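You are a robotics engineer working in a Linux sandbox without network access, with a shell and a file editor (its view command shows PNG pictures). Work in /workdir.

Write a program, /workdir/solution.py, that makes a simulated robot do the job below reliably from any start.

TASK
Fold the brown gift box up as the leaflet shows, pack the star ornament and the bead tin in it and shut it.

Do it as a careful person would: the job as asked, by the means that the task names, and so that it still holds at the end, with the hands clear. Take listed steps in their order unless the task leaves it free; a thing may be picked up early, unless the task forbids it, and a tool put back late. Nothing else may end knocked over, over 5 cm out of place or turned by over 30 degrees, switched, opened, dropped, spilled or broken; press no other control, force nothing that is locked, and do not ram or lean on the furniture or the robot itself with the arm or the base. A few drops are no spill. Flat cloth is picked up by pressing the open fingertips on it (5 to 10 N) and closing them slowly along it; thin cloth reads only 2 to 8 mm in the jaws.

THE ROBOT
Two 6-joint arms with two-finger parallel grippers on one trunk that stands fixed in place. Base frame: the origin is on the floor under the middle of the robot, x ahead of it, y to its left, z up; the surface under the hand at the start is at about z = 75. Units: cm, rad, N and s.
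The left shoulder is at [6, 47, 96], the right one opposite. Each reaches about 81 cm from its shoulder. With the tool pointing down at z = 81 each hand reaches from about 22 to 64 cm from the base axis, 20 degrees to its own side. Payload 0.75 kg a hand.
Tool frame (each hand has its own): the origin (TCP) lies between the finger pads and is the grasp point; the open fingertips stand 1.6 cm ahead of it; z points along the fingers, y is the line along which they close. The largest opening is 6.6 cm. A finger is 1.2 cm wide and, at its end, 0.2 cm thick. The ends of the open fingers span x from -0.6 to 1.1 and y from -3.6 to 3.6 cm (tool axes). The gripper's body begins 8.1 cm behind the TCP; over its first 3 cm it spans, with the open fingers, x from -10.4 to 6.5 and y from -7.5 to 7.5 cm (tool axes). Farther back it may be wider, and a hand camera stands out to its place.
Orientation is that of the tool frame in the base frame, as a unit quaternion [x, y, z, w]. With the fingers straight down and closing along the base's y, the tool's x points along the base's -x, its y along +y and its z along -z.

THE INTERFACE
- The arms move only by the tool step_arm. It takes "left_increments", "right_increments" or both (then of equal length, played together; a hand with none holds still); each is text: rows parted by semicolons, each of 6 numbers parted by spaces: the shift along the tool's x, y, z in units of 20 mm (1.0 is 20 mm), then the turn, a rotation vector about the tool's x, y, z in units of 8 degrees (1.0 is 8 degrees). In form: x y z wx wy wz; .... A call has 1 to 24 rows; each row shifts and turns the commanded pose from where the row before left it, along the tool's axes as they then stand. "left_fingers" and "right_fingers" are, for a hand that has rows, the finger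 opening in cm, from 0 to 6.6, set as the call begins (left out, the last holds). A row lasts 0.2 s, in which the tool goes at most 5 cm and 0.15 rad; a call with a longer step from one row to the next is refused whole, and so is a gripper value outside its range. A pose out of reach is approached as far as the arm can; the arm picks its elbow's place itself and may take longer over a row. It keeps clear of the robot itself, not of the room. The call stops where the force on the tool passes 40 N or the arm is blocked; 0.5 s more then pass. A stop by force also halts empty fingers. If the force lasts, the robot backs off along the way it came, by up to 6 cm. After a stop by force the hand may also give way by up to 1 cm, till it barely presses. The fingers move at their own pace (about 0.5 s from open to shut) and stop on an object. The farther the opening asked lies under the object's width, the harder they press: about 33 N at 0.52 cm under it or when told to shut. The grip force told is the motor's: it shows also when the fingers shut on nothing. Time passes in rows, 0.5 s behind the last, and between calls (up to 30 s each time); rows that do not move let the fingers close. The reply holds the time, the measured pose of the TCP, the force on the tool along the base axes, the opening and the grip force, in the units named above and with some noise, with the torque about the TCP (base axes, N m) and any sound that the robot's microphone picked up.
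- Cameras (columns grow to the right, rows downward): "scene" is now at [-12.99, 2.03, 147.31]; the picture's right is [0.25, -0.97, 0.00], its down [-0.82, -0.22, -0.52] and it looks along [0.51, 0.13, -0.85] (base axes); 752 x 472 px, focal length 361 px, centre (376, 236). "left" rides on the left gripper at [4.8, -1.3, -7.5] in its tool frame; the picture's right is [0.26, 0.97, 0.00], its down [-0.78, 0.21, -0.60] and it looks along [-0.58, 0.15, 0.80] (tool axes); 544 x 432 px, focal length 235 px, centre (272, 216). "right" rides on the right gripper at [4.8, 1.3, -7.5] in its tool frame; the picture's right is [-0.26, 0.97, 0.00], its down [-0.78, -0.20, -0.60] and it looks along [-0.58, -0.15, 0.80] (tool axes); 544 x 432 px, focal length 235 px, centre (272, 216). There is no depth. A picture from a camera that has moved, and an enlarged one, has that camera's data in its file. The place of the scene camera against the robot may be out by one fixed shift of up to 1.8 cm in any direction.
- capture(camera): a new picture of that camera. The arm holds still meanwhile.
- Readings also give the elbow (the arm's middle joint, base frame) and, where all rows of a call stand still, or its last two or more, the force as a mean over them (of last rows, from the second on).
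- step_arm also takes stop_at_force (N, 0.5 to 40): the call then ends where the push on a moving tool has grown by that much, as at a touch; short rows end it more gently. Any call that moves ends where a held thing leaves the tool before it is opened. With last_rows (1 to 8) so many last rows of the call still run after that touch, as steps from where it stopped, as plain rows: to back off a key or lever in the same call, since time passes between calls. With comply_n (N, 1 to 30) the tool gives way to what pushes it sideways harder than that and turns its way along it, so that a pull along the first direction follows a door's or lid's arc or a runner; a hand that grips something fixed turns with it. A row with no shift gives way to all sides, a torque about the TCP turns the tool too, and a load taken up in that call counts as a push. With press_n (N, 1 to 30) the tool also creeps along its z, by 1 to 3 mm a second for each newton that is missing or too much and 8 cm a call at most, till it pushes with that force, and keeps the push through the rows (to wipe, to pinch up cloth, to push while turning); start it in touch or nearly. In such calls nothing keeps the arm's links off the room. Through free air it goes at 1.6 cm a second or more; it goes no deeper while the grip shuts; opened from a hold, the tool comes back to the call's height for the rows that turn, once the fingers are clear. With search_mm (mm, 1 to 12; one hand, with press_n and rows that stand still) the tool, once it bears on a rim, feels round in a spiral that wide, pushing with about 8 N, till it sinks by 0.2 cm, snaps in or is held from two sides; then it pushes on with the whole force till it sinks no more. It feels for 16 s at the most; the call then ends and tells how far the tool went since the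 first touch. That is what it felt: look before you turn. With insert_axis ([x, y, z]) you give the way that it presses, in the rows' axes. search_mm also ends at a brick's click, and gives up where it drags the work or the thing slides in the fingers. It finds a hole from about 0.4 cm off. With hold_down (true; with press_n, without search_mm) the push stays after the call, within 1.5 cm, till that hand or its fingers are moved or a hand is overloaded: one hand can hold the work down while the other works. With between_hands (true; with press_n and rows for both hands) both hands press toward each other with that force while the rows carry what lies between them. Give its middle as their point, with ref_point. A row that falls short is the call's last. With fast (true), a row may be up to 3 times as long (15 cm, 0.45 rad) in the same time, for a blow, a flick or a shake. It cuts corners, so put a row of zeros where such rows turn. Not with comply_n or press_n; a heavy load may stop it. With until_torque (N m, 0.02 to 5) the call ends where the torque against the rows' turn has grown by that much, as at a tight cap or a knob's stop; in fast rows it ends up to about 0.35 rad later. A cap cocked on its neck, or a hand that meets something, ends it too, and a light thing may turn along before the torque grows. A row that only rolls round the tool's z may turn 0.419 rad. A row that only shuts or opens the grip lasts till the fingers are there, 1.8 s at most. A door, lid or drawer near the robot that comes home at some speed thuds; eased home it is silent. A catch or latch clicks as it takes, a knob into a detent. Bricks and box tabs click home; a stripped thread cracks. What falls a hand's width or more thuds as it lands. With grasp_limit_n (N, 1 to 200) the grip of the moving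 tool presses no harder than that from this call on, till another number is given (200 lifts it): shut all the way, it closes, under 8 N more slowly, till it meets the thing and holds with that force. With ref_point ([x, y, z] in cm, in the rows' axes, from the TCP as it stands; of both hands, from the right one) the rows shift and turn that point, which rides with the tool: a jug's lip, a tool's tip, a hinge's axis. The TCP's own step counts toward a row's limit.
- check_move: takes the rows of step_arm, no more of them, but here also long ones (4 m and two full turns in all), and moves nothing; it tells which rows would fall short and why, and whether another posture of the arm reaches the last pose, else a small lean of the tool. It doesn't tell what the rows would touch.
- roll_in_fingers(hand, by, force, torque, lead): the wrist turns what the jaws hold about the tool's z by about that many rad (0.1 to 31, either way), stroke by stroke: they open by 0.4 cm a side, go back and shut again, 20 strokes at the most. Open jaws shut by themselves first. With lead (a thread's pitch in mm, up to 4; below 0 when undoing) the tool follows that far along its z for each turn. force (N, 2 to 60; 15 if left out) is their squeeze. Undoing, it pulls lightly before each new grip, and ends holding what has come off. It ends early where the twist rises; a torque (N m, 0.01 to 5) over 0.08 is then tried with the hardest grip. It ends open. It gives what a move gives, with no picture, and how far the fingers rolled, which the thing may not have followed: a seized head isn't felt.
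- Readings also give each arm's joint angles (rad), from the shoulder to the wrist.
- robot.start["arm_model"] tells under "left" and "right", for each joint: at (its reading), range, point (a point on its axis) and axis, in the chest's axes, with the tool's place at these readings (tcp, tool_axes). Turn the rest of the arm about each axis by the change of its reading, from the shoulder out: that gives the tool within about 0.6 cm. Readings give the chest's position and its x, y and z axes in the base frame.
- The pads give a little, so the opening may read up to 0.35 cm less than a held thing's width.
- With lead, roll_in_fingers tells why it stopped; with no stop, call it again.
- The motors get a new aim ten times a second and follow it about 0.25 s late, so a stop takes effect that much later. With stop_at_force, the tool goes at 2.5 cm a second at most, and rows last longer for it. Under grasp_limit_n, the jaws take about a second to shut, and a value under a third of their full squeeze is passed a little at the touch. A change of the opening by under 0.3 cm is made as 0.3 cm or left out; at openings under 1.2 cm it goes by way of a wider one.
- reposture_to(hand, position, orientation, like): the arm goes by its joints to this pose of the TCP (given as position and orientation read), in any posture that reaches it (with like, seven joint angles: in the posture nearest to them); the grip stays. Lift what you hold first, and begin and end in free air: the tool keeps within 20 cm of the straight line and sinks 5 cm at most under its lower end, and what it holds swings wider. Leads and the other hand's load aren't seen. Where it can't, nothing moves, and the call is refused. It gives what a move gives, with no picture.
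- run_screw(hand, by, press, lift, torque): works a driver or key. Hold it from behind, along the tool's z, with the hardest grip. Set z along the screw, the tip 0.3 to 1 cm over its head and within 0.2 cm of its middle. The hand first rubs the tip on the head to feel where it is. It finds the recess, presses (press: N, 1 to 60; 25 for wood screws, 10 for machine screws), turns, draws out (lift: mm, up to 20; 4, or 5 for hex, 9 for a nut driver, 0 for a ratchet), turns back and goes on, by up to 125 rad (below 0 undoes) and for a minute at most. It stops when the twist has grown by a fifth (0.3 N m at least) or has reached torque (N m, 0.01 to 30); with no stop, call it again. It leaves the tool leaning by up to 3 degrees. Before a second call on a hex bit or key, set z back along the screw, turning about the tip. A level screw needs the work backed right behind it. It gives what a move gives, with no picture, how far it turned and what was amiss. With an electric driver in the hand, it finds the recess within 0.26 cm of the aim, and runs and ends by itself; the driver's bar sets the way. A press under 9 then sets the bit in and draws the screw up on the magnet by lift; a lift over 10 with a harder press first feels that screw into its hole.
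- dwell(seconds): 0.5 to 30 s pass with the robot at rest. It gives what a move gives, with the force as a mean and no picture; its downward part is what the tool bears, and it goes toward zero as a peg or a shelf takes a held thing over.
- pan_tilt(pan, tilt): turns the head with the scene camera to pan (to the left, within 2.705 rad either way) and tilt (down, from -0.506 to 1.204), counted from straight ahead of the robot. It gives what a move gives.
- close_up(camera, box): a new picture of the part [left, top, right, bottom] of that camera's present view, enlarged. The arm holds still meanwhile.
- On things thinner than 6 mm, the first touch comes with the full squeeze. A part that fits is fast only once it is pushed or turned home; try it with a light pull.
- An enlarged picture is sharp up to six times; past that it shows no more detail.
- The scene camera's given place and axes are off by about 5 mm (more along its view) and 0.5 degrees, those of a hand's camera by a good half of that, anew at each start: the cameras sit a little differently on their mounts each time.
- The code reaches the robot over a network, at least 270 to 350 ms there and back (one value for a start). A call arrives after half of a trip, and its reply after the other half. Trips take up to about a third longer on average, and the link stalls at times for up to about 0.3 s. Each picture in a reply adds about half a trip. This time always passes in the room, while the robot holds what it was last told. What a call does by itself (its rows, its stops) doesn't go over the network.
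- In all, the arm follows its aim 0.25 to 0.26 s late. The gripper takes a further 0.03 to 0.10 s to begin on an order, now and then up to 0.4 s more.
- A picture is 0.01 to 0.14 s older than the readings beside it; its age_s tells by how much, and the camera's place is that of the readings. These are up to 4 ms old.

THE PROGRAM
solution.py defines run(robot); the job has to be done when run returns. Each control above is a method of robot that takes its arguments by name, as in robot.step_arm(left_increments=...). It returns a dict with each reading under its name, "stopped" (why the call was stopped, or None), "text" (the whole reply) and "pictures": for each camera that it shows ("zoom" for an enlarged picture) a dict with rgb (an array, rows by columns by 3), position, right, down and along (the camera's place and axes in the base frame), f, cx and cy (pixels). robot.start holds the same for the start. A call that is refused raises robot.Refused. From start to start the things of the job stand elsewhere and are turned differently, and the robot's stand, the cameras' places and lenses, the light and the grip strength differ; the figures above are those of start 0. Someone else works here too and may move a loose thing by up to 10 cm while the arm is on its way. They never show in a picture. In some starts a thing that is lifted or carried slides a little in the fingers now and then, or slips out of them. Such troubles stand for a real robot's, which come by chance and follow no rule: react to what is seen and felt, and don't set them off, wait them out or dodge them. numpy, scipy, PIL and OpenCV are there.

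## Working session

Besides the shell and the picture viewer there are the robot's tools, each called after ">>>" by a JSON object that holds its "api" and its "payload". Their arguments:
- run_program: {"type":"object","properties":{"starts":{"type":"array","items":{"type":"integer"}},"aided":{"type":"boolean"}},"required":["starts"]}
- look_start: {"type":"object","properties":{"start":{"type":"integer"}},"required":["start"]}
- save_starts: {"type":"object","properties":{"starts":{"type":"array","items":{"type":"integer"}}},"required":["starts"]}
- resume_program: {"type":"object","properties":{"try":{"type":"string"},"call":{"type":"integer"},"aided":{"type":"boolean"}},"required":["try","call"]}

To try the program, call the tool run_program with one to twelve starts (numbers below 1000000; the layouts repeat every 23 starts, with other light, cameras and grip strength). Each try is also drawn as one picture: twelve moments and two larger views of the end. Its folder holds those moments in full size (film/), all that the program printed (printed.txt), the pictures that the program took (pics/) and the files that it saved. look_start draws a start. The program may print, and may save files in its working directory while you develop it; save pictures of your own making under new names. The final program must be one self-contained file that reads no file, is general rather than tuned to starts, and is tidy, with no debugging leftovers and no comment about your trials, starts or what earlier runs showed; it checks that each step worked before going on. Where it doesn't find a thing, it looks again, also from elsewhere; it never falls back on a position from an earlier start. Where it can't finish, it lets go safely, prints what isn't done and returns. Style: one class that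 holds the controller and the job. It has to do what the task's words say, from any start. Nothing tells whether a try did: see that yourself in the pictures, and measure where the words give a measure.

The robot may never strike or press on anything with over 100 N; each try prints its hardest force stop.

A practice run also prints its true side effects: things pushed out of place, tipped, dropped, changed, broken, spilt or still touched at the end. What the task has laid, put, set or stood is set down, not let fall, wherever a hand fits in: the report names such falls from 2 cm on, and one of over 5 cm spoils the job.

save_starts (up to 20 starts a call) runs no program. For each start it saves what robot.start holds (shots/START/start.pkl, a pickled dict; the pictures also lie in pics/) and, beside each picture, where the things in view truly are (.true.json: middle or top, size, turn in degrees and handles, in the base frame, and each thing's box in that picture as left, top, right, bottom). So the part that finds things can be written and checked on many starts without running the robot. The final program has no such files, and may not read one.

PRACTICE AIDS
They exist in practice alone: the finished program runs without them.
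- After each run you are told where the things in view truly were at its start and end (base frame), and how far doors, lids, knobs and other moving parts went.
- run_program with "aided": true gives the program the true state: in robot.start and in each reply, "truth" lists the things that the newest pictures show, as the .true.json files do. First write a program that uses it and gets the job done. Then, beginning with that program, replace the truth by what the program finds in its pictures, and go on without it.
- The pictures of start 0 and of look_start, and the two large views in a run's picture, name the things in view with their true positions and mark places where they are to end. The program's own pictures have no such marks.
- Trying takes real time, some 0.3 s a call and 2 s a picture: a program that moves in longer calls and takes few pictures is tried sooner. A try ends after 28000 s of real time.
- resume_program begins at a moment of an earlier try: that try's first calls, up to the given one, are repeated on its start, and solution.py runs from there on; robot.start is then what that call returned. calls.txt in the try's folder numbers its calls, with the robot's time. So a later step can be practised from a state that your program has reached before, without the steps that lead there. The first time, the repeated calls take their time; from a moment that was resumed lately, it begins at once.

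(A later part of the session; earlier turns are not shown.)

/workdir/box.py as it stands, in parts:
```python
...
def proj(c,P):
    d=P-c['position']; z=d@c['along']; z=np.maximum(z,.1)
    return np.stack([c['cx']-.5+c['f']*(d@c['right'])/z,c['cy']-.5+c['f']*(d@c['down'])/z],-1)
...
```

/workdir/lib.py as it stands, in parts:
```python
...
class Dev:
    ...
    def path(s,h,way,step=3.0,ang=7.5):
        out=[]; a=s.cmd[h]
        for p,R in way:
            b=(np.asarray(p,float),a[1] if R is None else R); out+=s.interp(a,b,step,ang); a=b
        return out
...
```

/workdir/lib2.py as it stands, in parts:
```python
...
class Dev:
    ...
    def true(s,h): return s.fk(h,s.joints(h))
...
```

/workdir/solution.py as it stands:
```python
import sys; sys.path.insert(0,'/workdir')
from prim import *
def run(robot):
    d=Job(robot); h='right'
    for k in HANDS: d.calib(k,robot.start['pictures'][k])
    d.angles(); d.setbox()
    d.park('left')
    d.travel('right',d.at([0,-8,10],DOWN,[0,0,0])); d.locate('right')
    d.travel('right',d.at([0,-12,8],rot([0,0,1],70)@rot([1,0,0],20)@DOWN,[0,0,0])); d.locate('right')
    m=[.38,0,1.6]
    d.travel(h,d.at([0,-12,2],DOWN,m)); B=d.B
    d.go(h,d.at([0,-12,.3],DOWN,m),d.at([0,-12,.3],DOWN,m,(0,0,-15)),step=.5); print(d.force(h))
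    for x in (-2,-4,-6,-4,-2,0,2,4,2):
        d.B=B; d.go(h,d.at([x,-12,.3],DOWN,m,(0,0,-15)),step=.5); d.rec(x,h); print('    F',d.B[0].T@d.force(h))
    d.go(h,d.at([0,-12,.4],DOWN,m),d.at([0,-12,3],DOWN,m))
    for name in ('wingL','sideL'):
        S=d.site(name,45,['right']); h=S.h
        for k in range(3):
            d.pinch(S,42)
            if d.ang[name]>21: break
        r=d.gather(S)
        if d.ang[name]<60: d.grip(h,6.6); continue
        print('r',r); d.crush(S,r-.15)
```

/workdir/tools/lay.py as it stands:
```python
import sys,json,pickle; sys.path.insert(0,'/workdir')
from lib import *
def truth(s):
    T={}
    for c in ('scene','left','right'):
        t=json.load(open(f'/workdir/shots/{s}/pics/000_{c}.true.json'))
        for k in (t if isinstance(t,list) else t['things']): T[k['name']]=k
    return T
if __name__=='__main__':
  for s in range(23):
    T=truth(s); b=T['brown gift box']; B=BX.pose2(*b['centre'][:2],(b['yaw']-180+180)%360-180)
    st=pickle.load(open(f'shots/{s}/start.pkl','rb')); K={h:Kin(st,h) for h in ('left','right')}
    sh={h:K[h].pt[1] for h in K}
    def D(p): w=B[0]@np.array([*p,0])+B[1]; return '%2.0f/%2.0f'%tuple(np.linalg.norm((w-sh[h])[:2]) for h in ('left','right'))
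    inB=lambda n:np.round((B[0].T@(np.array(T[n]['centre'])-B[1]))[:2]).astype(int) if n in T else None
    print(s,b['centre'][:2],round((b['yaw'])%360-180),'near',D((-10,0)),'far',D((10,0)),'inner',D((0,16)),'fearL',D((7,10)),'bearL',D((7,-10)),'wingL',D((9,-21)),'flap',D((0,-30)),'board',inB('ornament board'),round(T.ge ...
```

View /workdir/start0/pics/000_scene.png

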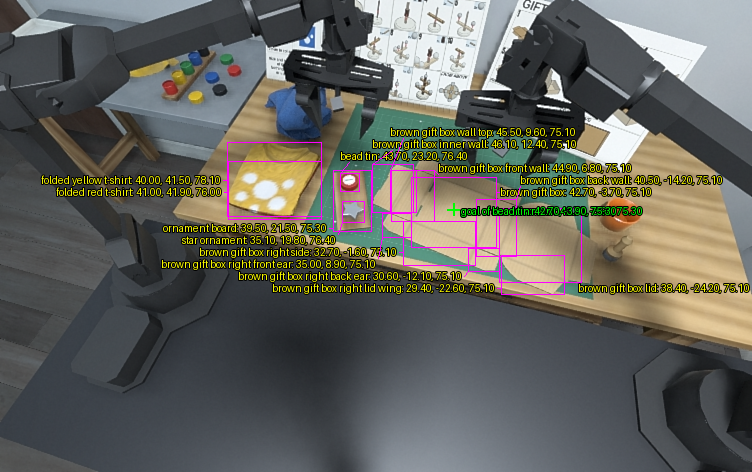

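```bash
cd /workdir; python -c "
import json,glob
f=sorted(glob.glob('shots/0/pics/*.true.json'))
print(f)
t=json.load(open(f[-1]))
for x in (t if isinstance(t,list) else t.get('things',t)): print(x)
"; ls runs; ls runs/024_start0; python tools/lay.py
```

```text
['shots/0/pics/000_left.true.json', 'shots/0/pics/000_right.true.json', 'shots/0/pics/000_scene.true.json']
{'name': 'brown gift box', 'centre': [42.7, -3.7, 75.1], 'size': [15.3, 16.3, 0.3], 'yaw': 168.0, 'tilt': 0, 'foot_top_z': [75.0, 75.3], 'box': [411, 177, 496, 247]}
{'name': 'star ornament', 'centre': [35.1, 19.8, 76.4], 'size': [5.5, 5.2, 1.7], 'yaw': -58.0, 'tilt': 0, 'foot_top_z': [75.6, 77.3], 'box': [342, 201, 364, 222]}
{'name': 'brown gift box inside', 'top': [42.7, -3.9, 75.3], 'size': [12.6, 12.6], 'yaw': 168.0}
{'name': 'bead tin', 'centre': [43.7, 23.2, 76.4], 'size': [4.8, 4.8, 1.7], 'yaw': -68.0, 'tilt': 0, 'foot_top_z': [75.6, 77.3], 'box': [340, 173, 359, 191]}
{'name': 'brown gift box right back ear', 'centre': [30.6, -12.1, 75.1], 'handles': [[30.5, -14.3, 75.1]], 'moves': 'turns', 'axis': [-0.98, 0.21, 0.0], 'pivot': [31.1, -9.3, 75.1], 'now': 0.0, 'shut_open': [90.0, 0.0], 'box': [468, 248, 499, 271]}
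{'name': 'ornament board', 'centre': [39.5, 21.5, 75.3], 'size': [8.0, 18.0, 0.6], 'yaw': -68.0, 'tilt': 0, 'foot_top_z': [75.0, 75.6], 'box': [333, 170, 371, 231]}
{'name': 'brown gift box right side', 'centre': [32.7, -1.6, 75.1], 'moves': 'turns', 'axis': [0.21, 0.98, 0.0], 'pivot': [35.3, -2.2, 75.1], 'now': -0.0, 'shut_open': [90.0, 0.0], 'box': [403, 221, 475, 265]}
{'name': 'brown gift box right front ear', 'centre': [35.0, 8.9, 75.1], 'handles': [[35.9, 11.0, 75.1]], 'moves': 'turns', 'axis': [0.98, -0.21, 0.0], 'pivot': [34.3, 6.0, 75.1], 'now': -0.0, 'shut_open': [90.0, 0.0], 'box': [382, 213, 411, 237]}
{'name': 'brown gift box back wall', 'centre': [40.5, -14.2, 75.1], 'moves': 'turns', 'axis': [-0.98, 0.21, 0.0], 'pivot': [41.1, -11.7, 75.1], 'now': -0.0, 'shut_open': [90.0, 0.0], 'box': [476, 199, 516, 256]}
{'name': 'brown gift box inner wall', 'centre': [46.1, 12.4, 75.1], 'handles': [[46.5, 14.0, 75.1]], 'moves': 'turns', 'axis': [0.98, -0.21, 0.0], 'pivot': [45.6, 9.9, 75.1], 'now': 0.0, 'shut_open': [90.0, 0.0], 'box': [372, 164, 413, 212]}
{'name': 'brown gift box right lid wing', 'centre': [29.4, -22.6, 75.1], 'handles': [[27.7, -23.5, 75.1]], 'moves': 'turns', 'axis': [0.21, 0.98, 0.0], 'pivot': [31.4, -22.7, 75.1], 'now': 0.0, 'shut_open': [90.0, 0.0], 'box': [501, 255, 564, 294]}
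{'name': 'brown gift box wall top', 'centre': [45.5, 9.6, 75.1], 'moves': 'turns', 'axis': [0.98, -0.21, 0.0], 'pivot': [45.5, 9.2, 75.1], 'now': -0.0, 'shut_open': [90.0, 0.0], 'box': [390, 170, 416, 212]}
{'name': 'brown gift box front wall', 'centre': [44.9, 6.8, 75.1], 'moves': 'turns', 'axis': [0.98, -0.21, 0.0], 'pivot': [44.4, 4.3, 75.1], 'now': -0.0, 'shut_open': [90.0, 0.0], 'box': [391, 170, 434, 221]}
{'name': 'folded yellow t-shirt', 'centre': [40.0, 41.5, 78.1], 'size': [18.9, 22.9, 2.1], 'yaw': -89.0, 'tilt': 0, 'foot_top_z': [77.1, 79.2], 'box': [227, 142, 321, 216]}
{'name': 'brown gift box lid', 'centre': [38.4, -24.2, 75.1], 'moves': 'turns', 'axis': [-0.98, 0.21, 0.0], 'pivot': [40.0, -16.7, 75.1], 'now': 0.0, 'shut_open': [90.0, 0.0], 'box': [499, 208, 581, 282]}
{'name': 'folded red t-shirt', 'centre': [41.0, 41.9, 76.0], 'size': [18.9, 22.9, 2.1], 'yaw': -91.0, 'tilt': 0, 'foot_top_z': [74.8, 77.2], 'box': [228, 161, 321, 219]}
003_start0
004_start0
005_start0
006_start0
007_start0
008_start0
009_start0
010_start0
011_start0
012_start0
013_start0
014_start0
015_start0
015_start124
015_start249
016_start0
016_start20
017_start0
018_start0
019_start0
020_start0
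021_start0
022_start0
023_start0
024_start0
calls.txt
film
film.png
moves.pkl
pics
printed.txt
r01.pkl
r01.png
r02.pkl
r02.png
r03.pkl
r03.png
r04.pkl
r04.png
r05.pkl
r05.png
r06.pkl
r06.png
r07.pkl
r07.png
r08.pkl
r08.png
r09.pkl
r09.png
r10.pkl
r10.png
r11.pkl
r11.png
r12.pkl
r12.png
r13.pkl
r13.png
r14.pkl
r14.png
r15.pkl
r15.png
r16.pkl
r16.png
r17.pkl
r17.png
r18.pkl
r18.png
r19.pkl
r19.png
r20.pkl
r20.png
r21.pkl
r21.png
r22.pkl
r22.png
r23.pkl
r23.png
r24.pkl
r24.png
r25.pkl
r25.png
r26.pkl
r26.png
r27.pkl
r27.png
r28.pkl
r28.png
r29.pkl
r29.png
r30.pkl
r30.png
r31.pkl
r31.png
solution.py
0 [42.7, -3.7] -12 near 56/53 far 70/62 inner 53/71 fearL 62/69 bearL 75/52 wingL 84/46 flap 86/34 board [-8 24] 124 star [-12  21] tin [-5 27] dab None []
1 [50.9, -16.5] 4 near 73/46 far 83/63 inner 65/64 fearL 74/66 bearL 90/57 wingL 100/56 flap 105/47 board [-2 27] 87 star [-7 27] tin [ 2 27] dab None []
2 [44.9, -12.9] 10 near 68/43 far 76/61 inner 57/62 fearL 66/63 bearL 83/54 wingL 94/54 flap 100/44 board [ 0 26] 82 star [-5 27] tin [ 5 25] dab None []
3 [41.7, -22.1] 33 near 79/34 far 77/54 inner 62/47 fearL 67/52 bearL 87/51 wingL 98/56 flap 108/52 board None 0 star [13 26] tin [21 23] dab [-20 -26] []
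4 [43.4, -6.1] -14 near 58/51 far 73/61 inner 56/70 fearL 65/68 bearL 77/51 wingL 86/45 flap 88/32 board [-7 24] 103 star [-12  23] tin [-3 25] dab None []
5 [45.4, -0.1] -8 near 54/57 far 69/67 inner 52/75 fearL 61/73 bearL 73/58 wingL 83/52 flap 84/39 board [-9 29] 103 star [-14  28] tin [-5 30] dab None []
6 [48.7, -2.9] 13 near 62/53 far 71/70 inner 52/71 fearL 61/73 bearL 78/63 wingL 88/62 flap 93/52 board [ 7 27] 79 star [ 2 28] tin [11 26] dab None []
7 [46.9, 4.2] -34 near 49/65 far 69/67 inner 58/81 fearL 65/76 bearL 69/57 wingL 75/47 flap 72/36 board None 0 star [-26  12] tin [-18  17] dab None []
8 [48.7, -3.2] -1 near 60/55 far 73/68 inner 55/74 fearL 64/73 bearL 78/60 wingL 88/56 flap 91/44 board [-8 26] 92 star [-13  26] tin [-4 27] dab None []
9 [42.7, -0.6] -21 near 52/57 far 69/63 inner 54/75 fearL 62/71 bearL 71/53 wingL 80/44 flap 80/32 board None 0 star [-14  22] tin [-5 25] dab None []
10 [46.0, -7.4] 14 near 64/48 far 72/65 inner 53/66 fearL 62/68 bearL 79/58 wingL 90/58 flap 96/48 board [11 25] 78 star [ 6 26] tin [15 24] dab None []
11 [44.2, -23.8] 22 near 80/35 far 82/55 inner 65/50 fearL 72/54 bearL 91/51 wingL 103/55 flap 110/50 board None 0 star [11 26] tin [19 21] dab [-18 -31] []
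12 [42.5, 2.9] -29 near 48/61 far 67/64 inner 54/78 fearL 61/73 bearL 68/53 wingL 75/44 flap 74/32 board None 0 star [-15  23] tin [-7 28] dab None []
13 [48.4, -24.7] 46 near 87/39 far 81/57 inner 68/45 fearL 72/53 bearL 92/58 wingL 102/65 flap 113/64 board [15 29] 59 star [19 26] tin [11 31] dab [-28 -14] [array([-22, -22])]
14 [42.9, -14.9] 30 near 73/39 far 73/59 inner 56/54 fearL 63/58 bearL 82/55 wingL 94/58 flap 102/52 board [17 18] 60 star [13 20] tin [21 16] dab None []
15 [48.1, -17.0] 12 near 74/43 far 81/61 inner 62/60 fearL 71/62 bearL 89/55 wingL 99/56 flap 105/48 board None 0 star [ 4 26] tin [13 24] dab None []
16 [50.5, -13.9] 2 near 70/48 far 81/64 inner 63/66 fearL 72/67 bearL 88/57 wingL 98/56 flap 102/46 board [ 0 28] 82 star [-5 29] tin [ 5 28] dab None []
17 [42.8, -9.6] 29 near 68/43 far 69/62 inner 52/59 fearL 59/62 bearL 78/58 wingL 89/60 flap 97/53 board [20 23] 60 star [16 25] tin [24 20] dab None []
18 [44.8, -3.0] -21 near 55/56 far 72/63 inner 57/74 fearL 65/71 bearL 75/53 wingL 83/45 flap 83/32 board None 0 star [-10  25] tin [-1 29] dab None []
19 [45.6, 3.5] 12 near 54/57 far 64/72 inner 46/75 fearL 55/76 bearL 71/64 wingL 82/62 flap 86/50 board [ 4 25] 73 star [ 0 27] tin [ 9 24] dab None []
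20 [45.8, -7.6] 0 near 62/49 far 74/64 inner 55/68 fearL 65/68 bearL 80/55 wingL 90/52 flap 93/41 board [ 2 27] 85 star [-3 27] tin [ 7 26] dab None []
21 [44.9, -3.4] 18 near 61/50 far 68/67 inner 49/68 fearL 57/70 bearL 76/61 wingL 86/60 flap 92/50 board [11 24] 73 star [ 6 26] tin [15 23] dab None []
22 [43.1, -4.7] 35 near 64/47 far 65/66 inner 48/62 fearL 54/66 bearL 74/62 wingL 85/64 flap 94/57 board [19 20] 40 star [16 24] tin [22 16] dab None []
```

```bash
cd /workdir; cat runs/024_start0/printed.txt | cut -c1-220; cat runs/020_start0/printed.txt | cut -c1-220
```

```text
 box [42.7, -3.7, 75.1] 168.0 0 {}
[-0.4 -1.2 12.7]
-2 box [41.8, -4.0, 75.1] 167.0 0 {} op 6.59 0.2 miss [ 0.66 -0.69 -0.16]
    F [5.07 3.84 7.2 ]
-4 box [40.3, -3.6, 75.1] 167.0 0 {} op 6.59 0.0 miss [ 0.8  -0.63 -0.15]
    F [6.02 1.49 8.6 ]
-6 box [38.9, -3.4, 75.1] 166.0 0 {} op 6.59 0.1 miss [ 0.98 -0.66 -0.11]
    F [6.4  2.42 6.6 ]
-4 box [39.1, -3.0, 75.1] 166.0 0 {} op 6.47 0.1 miss [-0.67 -0.23 -0.11]
    F [ -6.85 -10.57  21.7 ]
-2 box [40.1, -2.5, 75.1] 167.0 0 {} op 6.55 0.1 miss [-1.62  0.48 -0.17]
    F [-10.25  -6.27  21.2 ]
0 box [41.9, -2.4, 75.1] 167.0 0 {} op 6.59 0.0 miss [-1.92  0.93 -0.18]
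    F [-9.82 -2.37 20.6 ]
2 box [43.6, -2.5, 75.1] 167.0 0 {} op 6.59 0.1 miss [-2.14  1.13 -0.2 ]
    F [-9.44 -3.1  19.3 ]
4 box [45.6, -2.8, 75.1] 166.0 0 {} op 6.59 0.0 miss [-2.29  1.21 -0.19]
    F [-10.46  -4.36  21.4 ]
2 box [45.4, -3.7, 75.2] 166.0 0 {} op 6.55 0.1 miss [-0.31  0.31 -0.19]
    F [4.47 6.47 9.3 ]
wingL site right 0.0 0 -1 margin 0.32
rolled box [45.7, -3.9, 75.2] 166.0 0 {'wingL': 3.7} op 0.04 0.0 miss [-1.48 -0.02 -1.72]
rest box [45.3, -3.8, 75.2] 165.0 0 {'wingL': 3.7} op 6.59 0.0 miss [0.12 0.09 0.01]
rolled box [45.3, -3.8, 75.2] 164.0 0 {'wingL': 43.7} op 3.9 15.2 miss [-0.37  0.11 -0.37]
rest box [45.0, -3.7, 75.2] 163.0 0 {'wingL': 17.8} op 6.59 0.0 miss [ 0.08 -0.12 -0.03]
rolled box [45.0, -3.6, 75.2] 162.0 0 {'wingL': 63.7} op 3.67 14.2 miss [-0.4   0.09 -0.39]
rest box [44.8, -3.2, 75.2] 161.0 0 {'wingL': 30.4} op 6.55 0.0 miss [ 0.17 -0.19 -0.1 ]
gathered box [45.5, -3.2, 75.2] 160.0 0 {'wingL': 89.5} op 0.2 32.9 miss [0.38 0.15 0.2 ]
r 2.260664076625204
bent box [45.8, -3.0, 75.3] 159.0 1 {'wingL': 133.2} op 0.2 33.2 miss [0.07 0.5  0.26]
opened box [45.6, -2.6, 75.2] 155.0 0 {'wingL': 109.3} op 2.03 0.1 miss [0.7  0.1  0.33]
over box [44.6, -2.1, 75.2] 151.0 0 {'wingL': 82.9} op 2.11 0.1 miss [ 0.56 -0.32 -0.27]
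flat box [43.6, -1.7, 75.2] 147.0 0 {'wingL': 71.4} op 2.11 0.1 miss [ 0.99 -0.42 -0.08]
rest box [42.8, -1.0, 75.2] 142.0 0 {'wingL': 68.7} op 2.18 0.1 miss [ 0.17  0.07 -0.14]
sideL site right 6.0 0 -1 margin 0.19
rolled box [43.0, -1.0, 75.1] 142.0 0 {'sideL': 44.8, 'wingL': 68.6} op 4.76 15.6 miss [ 0.04  0.02 -0.29]
rest box [42.9, -0.7, 75.1] 142.0 0 {'sideL': 18.0, 'wingL': 68.6} op 6.59 0.1 miss [ 0.31 -0.   -0.26]
rolled box [43.0, -0.7, 75.1] 141.0 0 {'sideL': 63.5, 'wingL': 68.5} op 4.41 13.2 miss [-0.29 -0.05 -0.43]
rest box [42.8, -0.3, 75.2] 141.0 0 {'sideL': 30.2, 'wingL': 68.5} op 6.59 0.1 miss [0.26 0.14 0.13]
gathered box [43.1, -0.3, 75.3] 140.0 1 {'sideL': 89.2, 'back': -1.2, 'wingL': 68.4} op 0.2 33.2 miss [0.02 0.15 0.25]
r 2.6297366847078365
bent box [43.4, 0.0, 75.3] 139.0 1 {'sideL': 132.6, 'wingL': 68.4, 'sideR': 1.3} op 0.2 33.4 miss [-0.16  0.45  0.32]
opened box [43.1, 0.3, 75.1] 138.0 0 {'sideL': 124.8, 'wingL': 68.4, 'sideR': 1.2} op 2.03 0.1 miss [ 0.67 -0.07  0.11]
over box [42.7, 0.5, 75.1] 137.0 0 {'sideL': 99.1, 'wingL': 68.4, 'sideR': 1.2} op 2.18 0.0 miss [ 1.61 -0.27 -0.44]
flat box [42.1, 0.8, 75.1] 137.0 0 {'sideL': 86.7, 'wingL': 68.3, 'sideR': 1.1} op 2.18 0.0 miss [ 1.88 -0.36 -0.14]
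rest box [40.7, 2.1, 75.2] 134.0 0 {'sideL': 69.4, 'wingL': 68.3} op 2.18 0.0 miss [-0.19  0.18 -0.17]
 box [42.7, -3.7, 75.1] 168.0 0 {}
(156, 151)
(210, 203)
(208, 168) [  1.25   0.2   -0.07  -4.05  -1.01   1.7   -4.91  25.75 -18.58  -0.06   0.04  -0.13]
down box [42.7, -3.7, 75.1] 168.0 0 {} op 6.59 0.0 miss [-0.01 -0.07 -0.06]
[ 2.2  1.8 11.1]
closed box [42.5, -3.7, 75.1] 168.0 0 {} op 5.73 8.0 miss [ 0.11 -0.11 -0.08]
[-6.96 -1.08  0.22]
18 box [42.5, -3.7, 75.1] 168.0 0 {'sideR': 22.6} op 5.62 8.4 miss [ 0.02 -0.07 -0.31]
[-6.98 -1.06  0.25]
36 box [42.1, -3.8, 75.1] 169.0 0 {'sideR': 14.5} op 3.43 0.1 miss [ 0.2  -0.28 -1.01]
up box [42.6, -3.7, 75.1] 169.0 0 {'sideR': 14.5} op 6.59 0.0 miss [-0.13 -0.11 -0.2 ]
hold box [42.7, -3.7, 75.1] 169.0 0 {'sideR': 14.5} op 6.59 0.0 miss [ 0.1  -0.19  0.02]
[-0.1  0.7 16.8]
low box [42.7, -3.7, 75.1] 169.0 0 {'sideR': 14.5} op 6.59 0.0 miss [ 0.06  0.02 -0.09]
14.5 box [42.7, -3.7, 75.1] 169.0 0 {'sideR': 14.5} op 6.59 0.1 miss [-0.14  0.04 -0.1 ]
30 box [42.7, -3.7, 75.3] 169.0 1 {'sideR': 23.6, 'back': -1.1} op 6.59 0.1 miss [-0.68  0.06 -0.46]
45 box [42.7, -3.7, 75.5] 169.0 2 {'front': 2.4, 'sideR': 32.1, 'fearL': 2.3, 'back': -1.4} op 6.59 0.1 miss [-1.44  0.17 -0.62]
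60 box [42.7, -3.7, 75.5] 169.0 2 {'front': 2.4, 'sideR': 41.1, 'fearL': 2.3, 'back': -1.4} op 6.59 0.0 miss [-2.18  0.23 -0.81]
80 box [42.7, -3.7, 75.2] 169.0 1 {'sideR': 66.4, 'fearL': 1.3} op 6.59 0.2 miss [-1.54  0.37 -0.35]
95 box [42.8, -3.7, 75.2] 169.0 0 {'sideR': 73.4, 'fearL': 1.3} op 6.59 0.0 miss [-1.35  0.41 -0.23]
   rel box [42.8, -3.7, 75.2] 169.0 0 {'sideR': 43.6, 'fearL': 1.3} op 6.59 0.0 miss [-0.16  0.12 -0.12]
110 box [42.8, -3.7, 75.1] 169.0 0 {'sideR': 86.2, 'fearL': 1.3} op 6.59 0.1 miss [-1.39  0.4  -0.12]
   rel box [42.8, -3.7, 75.2] 169.0 0 {'sideR': 51.8, 'fearL': 1.3} op 6.59 0.0 miss [-0.01 -0.    0.11]
125 box [42.8, -3.7, 75.1] 170.0 0 {'sideR': 89.8, 'fearL': 1.3} op 6.59 0.0 miss [-1.98  0.7  -0.1 ]
   rel box [42.8, -3.7, 75.2] 170.0 1 {'sideR': 54.9, 'fearL': 1.3} op 6.59 0.1 miss [-0.13 -0.02 -0.25]
140 box [42.9, -3.7, 75.1] 170.0 0 {'sideR': 93.4, 'fearL': 1.3} op 6.59 0.3 miss [-2.46  0.94  0.07]
   rel box [43.0, -3.8, 75.2] 170.0 1 {'sideR': 60.2, 'fearL': 1.3} op 6.59 0.0 miss [-0.14 -0.05 -0.35]
155 box [43.3, -3.7, 75.1] 171.0 0 {'sideR': 93.3, 'fearL': 1.3} op 6.59 0.1 miss [-2.8   1.53  0.37]
   rel box [43.5, -3.8, 75.3] 172.0 1 {'sideR': 64.1, 'fearL': 1.4, 'back': -1.1} op 6.59 0.0 miss [-0.25 -0.02 -0.28]
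170 box [44.0, -3.6, 75.1] 173.0 0 {'sideR': 93.8, 'fearL': 1.3} op 6.59 0.0 miss [-2.93  1.7   0.32]
   rel box [44.4, -3.8, 75.3] 175.0 1 {'front': 1.4, 'sideR': 67.8, 'fearL': 1.4, 'back': -1.5} op 6.59 0.0 miss [-0.37  0.1  -0.37]
185 box [45.4, -3.2, 75.1] 177.0 0 {'sideR': 89.0, 'fearL': 1.3} op 6.59 0.8 miss [-2.61  1.61  0.29]
   rel box [46.3, -3.0, 75.3] -180.0 1 {'sideR': 68.8, 'fearL': 1.4, 'back': -1.1} op 6.59 0.1 miss [-0.34  0.08 -0.39]
later box [46.3, -3.0, 75.3] -180.0 1 {'front': 1.1, 'sideR': 68.9, 'fearL': 1.3, 'back': -1.3} op 6.59 0.1 miss [-0.34  0.08 -0.39]
```

```bash
cd /workdir; cat runs/020_start0/solution.py; cat runs/023_start0/printed.txt | cut -c1-200; cat runs/023_start0/solution.py
```

```text
import sys; sys.path.insert(0,'/workdir')
from lib2 import *
def run(robot):
    d=Dev(robot); h='right'
    for k in HANDS: d.calib(k,robot.start['pictures'][k])
    d.angles(); d.setbox(); DOWN=frame([0,0,-1],[0,1,0])
    d.go('left',([28,38,108],DOWN),free=True)
    def RR(a): return rot([0,1,0],-a)@frame([0,0,-1],[-1,0,0])
    inn=[.38,-3.33,1.6]; out=[.38,3.33,1.6]
    d.go(h,d.at([0,-8,10],DOWN,inn),free=True); print(d.locate(h))
    d.go(h,d.at([-5,-1,8],RR(-30),inn),free=True); print(d.locate(h))
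    d.go(h,d.at([-6.8,-1,2],RR(2),inn),free=True); print(d.locate(h),d.x[12:24]*100)
    d.settle(h,d.at([-6.8,-1,1],RR(2),inn))
    Fz=(0,0,-12)
    d.go(h,d.at([-6.8,-1,.3],RR(2),inn),d.at([-6.8,-1,.3],RR(2),inn,Fz),step=.5); d.rec('down',h); print(d.force(h))
    d.grip(h,0,6,grasp_limit_n=10); d.rec('closed',h)
    for a in (18,36):
        inn2=[.38,-d.opening(h)/2,1.6]; p=d.tipB(h,inn2); print(p)
        d.go(h,d.at([p[0],-1,.3+a*.012],RR(-a),inn2,Fz),f=0,grasp_limit_n=10); d.rec(a,h)
    d.grip(h,6.6); d.go(h,d.at([-6.5,-1,5],RR(-20),inn)); d.rec('up',h)
    t0=d.ang['sideR']; e=lambda t,r=5.12:np.array([-7.65-r*np.cos(np.radians(t)),-2,.15+r*np.sin(np.radians(t))])
    d.go(h,d.at(e(t0)+[-.7,0,1],RR(10),out),free=True); d.locate(h)
    RL=frame([0,-.8,-1],[1,0,0]); mid=[.38,0,1.6]
    d.go('left',d.at([0,11,8],RL,mid),free=True); d.locate('left')
    d.go('left',d.at([0,10,2],RL,mid),free=True); d.locate('left')
    d.go('left',d.at([0,10,.6],RL,mid),d.at([0,10,.6],RL,mid,(0,0,-16)),step=.5); d.rec('hold','left'); print(d.force('left'))
    d.settle(h,d.at(e(t0)*[1,1,0]+[-.5,0,.3],RR(10),out)); d.rec('low',h)
    s0=e(t0)[2]-.3
    def P(t):
        a=e(t)-[0,0,s0]+[np.tan(np.radians(10))*s0+.3+.7*(t-t0)/40,0,0]
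        b=e(t,3.6)+[-.2*np.sin(np.radians(t)),0,-.2*np.cos(np.radians(t))]; w=np.clip((t-55)/40,0,1); return a*(1-w)+b*w
    def A(x): return RR(10*np.clip((120-x)/60,0,1))
    t=t0
    for t1 in (t0,30,45,60,80):
        d.go(h,*[d.at(P(x),A(x),out) for x in np.linspace(t,t1,4)]); t=t1; d.rec(t1,h)
    if d.ang['sideR']<50: return
    for t1 in (95,110,125,140,155,170,185):
        d.go(h,*[d.at(P(x),A(x),out) for x in np.linspace(t,t1,8)]); d.rec(t1,h)
        t=.6*t1-22; d.go(h,*[d.at(e(x,3.6)+[-.2,0,0],A(x),out) for x in np.linspace(t1,t,8)]); d.rec('   rel',h)
    robot.dwell(seconds=25); d.rec('later',h)
 box [42.7, -3.7, 75.1] 168.0 0 {}
wingL site right 0.0 0 -1 margin 0.27
   down [-0.49  0.07] [ 5.15 -0.19] [ 3.7  0.6 17.3]
rolled box [42.9, -3.9, 75.2] 168.0 0 {'wingL': 5.1} op 0.0 0.1 miss [-1.51 -0.26 -1.91]
rest box [42.6, -3.8, 75.2] 168.0 0 {'wingL': 5.1} op 6.59 0.2 miss [ 0.01 -0.01  0.17]
sideL site right 6.0 5 -1 margin 0.14
   down [-0.53  0.06] [ 5.79 -0.19] [ 4.4  2.  19.7]
rolled box [42.9, -4.1, 75.1] 167.0 0 {'sideL': 5.5, 'wingL': 5.1} op 2.69 0.0 miss [-0.99 -0.28 -1.23]
rest box [42.8, -4.3, 75.1] 166.0 0 {'sideL': 5.5, 'wingL': 5.1} op 6.59 0.1 miss [ 0.27 -0.16  0.06]
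flap site right 0.0 0 -1 margin 0.24
   down [-0.57  0.2 ] [ 4.8  -0.05] [ 2.5 -0.2 13.1]
rolled box [42.7, -4.4, 75.2] 166.0 0 {'flap': 45.1, 'wingL': 5.1, 'sideL': 5.5} op 4.02 12.3 miss [-0.14  0.07 -0.37]
rest box [43.3, -3.8, 75.2] 166.0 0 {'flap': 18.3, 'wingL': 5.1, 'sideL': 5.5} op 6.59 0.0 miss [0.07 0.06 0.18]
touch box [43.3, -3.9, 75.2] 166.0 0 {'flap': 18.8, 'wingL': 5.1, 'sideL': 5.5} op 4.06 3.7 miss [-0.24  0.12  0.02]
shut box [43.7, -3.2, 75.2] 166.0 0 {'flap': 26.9, 'wingL': 5.2, 'sideL': 5.6} op 2.57 32.8 miss [0.29 0.4  0.55]
0.8 box [43.7, -3.1, 75.2] 166.0 0 {'flap': 36.0, 'wingL': 5.2, 'sideL': 5.6} op 1.83 33.0 miss [0.14 0.25 0.69]
1.5 box [43.8, -3.1, 75.2] 167.0 0 {'flap': 45.2, 'wingL': 5.2, 'sideL': 5.6} op 1.33 32.9 miss [0.17 0.16 0.65]
2.2 box [43.9, -3.0, 75.2] 168.0 0 {'flap': 63.5, 'wingL': 5.2, 'sideL': 5.6} op 0.7 33.1 miss [0.2 0.6 0.9]
2.8 box [44.0, -3.4, 75.2] 168.0 0 {'flap': 87.3, 'wingL': 5.2, 'sideL': 5.6} op 0.2 32.7 miss [0.13 0.89 0.7 ]
3.3 box [43.9, -3.5, 75.2] 169.0 0 {'flap': 88.7, 'wingL': 5.2, 'sideL': 5.6} op 0.2 32.9 miss [0.05 0.38 0.31]
loose box [44.2, -2.1, 75.2] 168.0 0 {'flap': 52.0, 'lid': 1.2, 'wingL': 5.2, 'sideL': 5.6} op 1.79 0.2 miss [-0.02  0.3   0.23]
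deep box [45.2, -0.8, 75.2] 167.0 0 {'flap': 79.4, 'wingL': 5.2, 'sideL': 5.6} op 0.39 12.8 miss [0.29 1.23 1.12]
bend 90 box [45.2, -0.8, 75.2] 167.0 0 {'flap': 88.8, 'wingL': 5.2, 'sideL': 5.6} op 0.23 8.3 miss [0.16 0.24 0.57]
    rest box [44.7, -2.2, 75.1] 168.0 0 {'flap': 50.3, 'wingL': 5.2, 'sideL': 5.6} op 6.59 0.0 miss [-0.08 -0.08  0.01]
bend 115 box [45.4, -2.0, 75.2] 168.0 0 {'flap': 114.1, 'wingL': 5.2, 'sideL': 5.6} op 0.2 32.6 miss [0.37 1.4  1.02]
    rest box [46.0, -2.1, 75.1] 168.0 0 {'flap': 60.0, 'wingL': 5.2, 'sideL': 5.6} op 6.55 0.1 miss [-0.18 -0.19 -0.12]
bend 135 box [46.6, -2.6, 75.2] 168.0 0 {'flap': 134.5, 'wingL': 5.2, 'sideL': 5.6} op 0.2 33.0 miss [0.14 0.18 0.21]
    rest box [47.2, -2.9, 75.2] 168.0 0 {'flap': 71.6, 'wingL': 5.2, 'sideL': 5.6} op 6.59 0.1 miss [-0.17 -0.01 -0.43]
import sys; sys.path.insert(0,'/workdir')
from prim import *
def run(robot):
    d=Job(robot)
    for k in HANDS: d.calib(k,robot.start['pictures'][k])
    d.angles(); d.setbox()
    d.park('left')
    d.travel('right',d.at([0,-8,10],DOWN,[0,0,0])); d.locate('right')
    d.travel('right',d.at([0,-12,8],rot([0,0,1],70)@rot([1,0,0],20)@DOWN,[0,0,0])); d.locate('right')
    for name in ('wingL','sideL','flap'):
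        S=d.site(name,42,['right']); h=S.h
        d.pinch(S,42)
        if d.ang[name]<12: continue
        d.gather(S)
        if d.ang[name]<60: d.grip(h,6.6); continue
        d.grip(h,1.8); d.rec('loose',h)
        d.go(h,S.at(0,1.0,0,0),step=.8); d.grip(h,0); d.rec('deep',h)
        for t in (90,115,135):
            d.go(h,*[S.bent(x) for x in np.linspace(90,t,6)]); d.rec('bend %d'%t,h)
            d.go(h,*[S.bent(x) for x in np.linspace(t,90,6)])
            d.go(h,S.at(1.8,1.5,0,0),f=6.6,wait=2); d.rec('    rest',h)
            if t<135: d.go(h,S.bent(90),f=0,wait=2)
```

View /workdir/runs/024_start0/film.png

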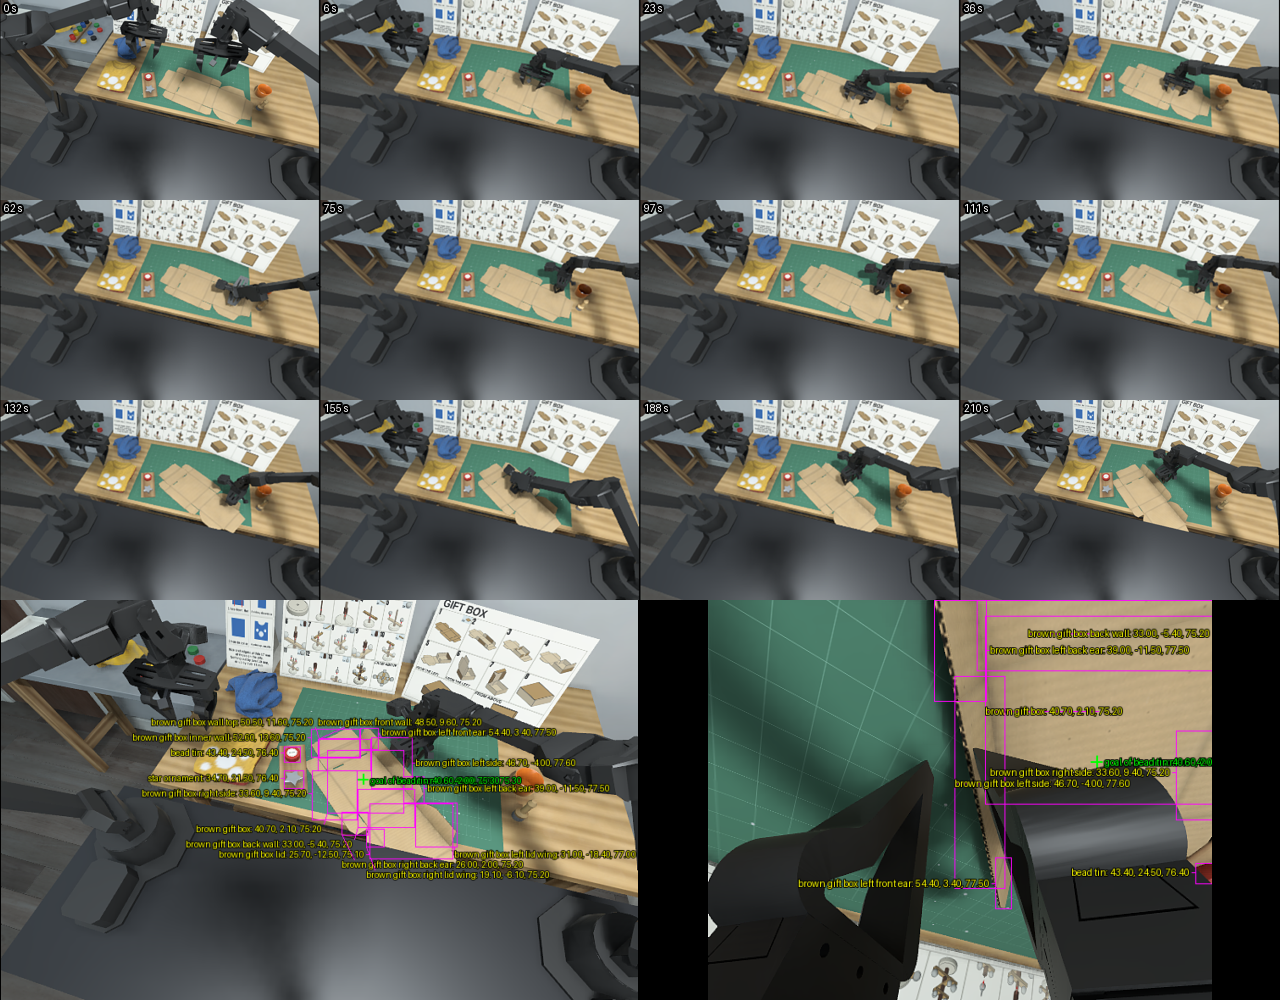

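```bash
cd /workdir; cat tools/rect.py; cat tools/lay.py; cat > tools/top.py <<'E'
import sys,pickle,numpy as np,cv2
sys.path.insert(0,'/workdir')
import box as BX
ims=[]
for n in map(int,sys.argv[2:]):
    c=pickle.load(open(f'/workdir/shots/{n}/start.pkl','rb'))['pictures']['scene']
    for k in ('position','right','down','along'): c[k]=np.array(c[k])
    s=3.2
    X,Y=np.meshgrid(np.arange(85,10,-1/s),np.arange(50,-70,-1/s),indexing='ij')
    uv=BX.proj(c,np.stack([X,Y,X*0+75],-1)); im=cv2.remap(c['rgb'],uv[...,0].astype('f'),uv[...,1].astype('f'),cv2.INTER_LINEAR).copy()
    for x in range(20,85,10):
        for y in range(-60,50,10): cv2.circle(im,(int((50-y)*s),int((85-x)*s)),1 if (x,y)!=(40,0) else 3,(255,0,255),-1)
    cv2.putText(im,str(n),(5,20),0,.7,(255,255,0),2); ims.append(im)
while len(ims)%4: ims.append(ims[0]*0)
cv2.imwrite(sys.argv[1],np.vstack([np.hstack(ims[i:i+4]) for i in range(0,len(ims),4)])[...,::-1])
E
python tools/top.py m.png $(seq 0 22)
```

```text
import pickle, numpy as np, cv2
R='runs/004_start0/'
a=np.radians(-12); c=np.array([42.7,-3.7])
S=30
xs=np.arange(-14,14,1/S); ys=np.arange(-34,20.5,1/S)
X,Y=np.meshgrid(xs[::-1],ys[::-1],indexing='ij')
W=np.stack([c[0]+np.cos(a)*X-np.sin(a)*Y,c[1]+np.sin(a)*X+np.cos(a)*Y,np.full_like(X,75.3)],-1)
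out=np.zeros(X.shape+(3,),np.uint8)
for i in range(5):
    p=pickle.load(open(R+f'z{i}.pkl','rb'))['pictures']['zoom']
    d=W-p['position']; z=d@p['along']; u=p['cx']+p['f']*(d@p['right'])/z; v=p['cy']+p['f']*(d@p['down'])/z
    im=cv2.remap(p['rgb'],(u-.5).astype('f'),(v-.5).astype('f'),cv2.INTER_CUBIC)
    m=(u>1)&(v>1)&(u<750)&(v<470); out[m]=im[m]
    print(p['f'],p['cx'],p['cy'])
cv2.imwrite('/tmp/rect.png',out[...,::-1])
import sys,json,pickle; sys.path.insert(0,'/workdir')
from lib import *
def truth(s):
    T={}
    for c in ('scene','left','right'):
        t=json.load(open(f'/workdir/shots/{s}/pics/000_{c}.true.json'))
        for k in (t if isinstance(t,list) else t['things']): T[k['name']]=k
    return T
if __name__=='__main__':
  for s in range(23):
    T=truth(s); b=T['brown gift box']; B=BX.pose2(*b['centre'][:2],(b['yaw']-180+180)%360-180)
    st=pickle.load(open(f'shots/{s}/start.pkl','rb')); K={h:Kin(st,h) for h in ('left','right')}
    sh={h:K[h].pt[1] for h in K}
    def D(p): w=B[0]@np.array([*p,0])+B[1]; return '%2.0f/%2.0f'%tuple(np.linalg.norm((w-sh[h])[:2]) for h in ('left','right'))
    inB=lambda n:np.round((B[0].T@(np.array(T[n]['centre'])-B[1]))[:2]).astype(int) if n in T else None
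    print(s,b['centre'][:2],round((b['yaw'])%360-180),'near',D((-10,0)),'far',D((10,0)),'inner',D((0,16)),'fearL',D((7,10)),'bearL',D((7,-10)),'wingL',D((9,-21)),'flap',D((0,-30)),'board',inB('ornament board'),round(T.get('ornament board',b)['yaw']-b['yaw'])%180,'star',inB('star ornament'),'tin',inB('bead tin'),'dab',inB('paint dabber'),[inB(n) for n in T if 'beaker' in n])
```

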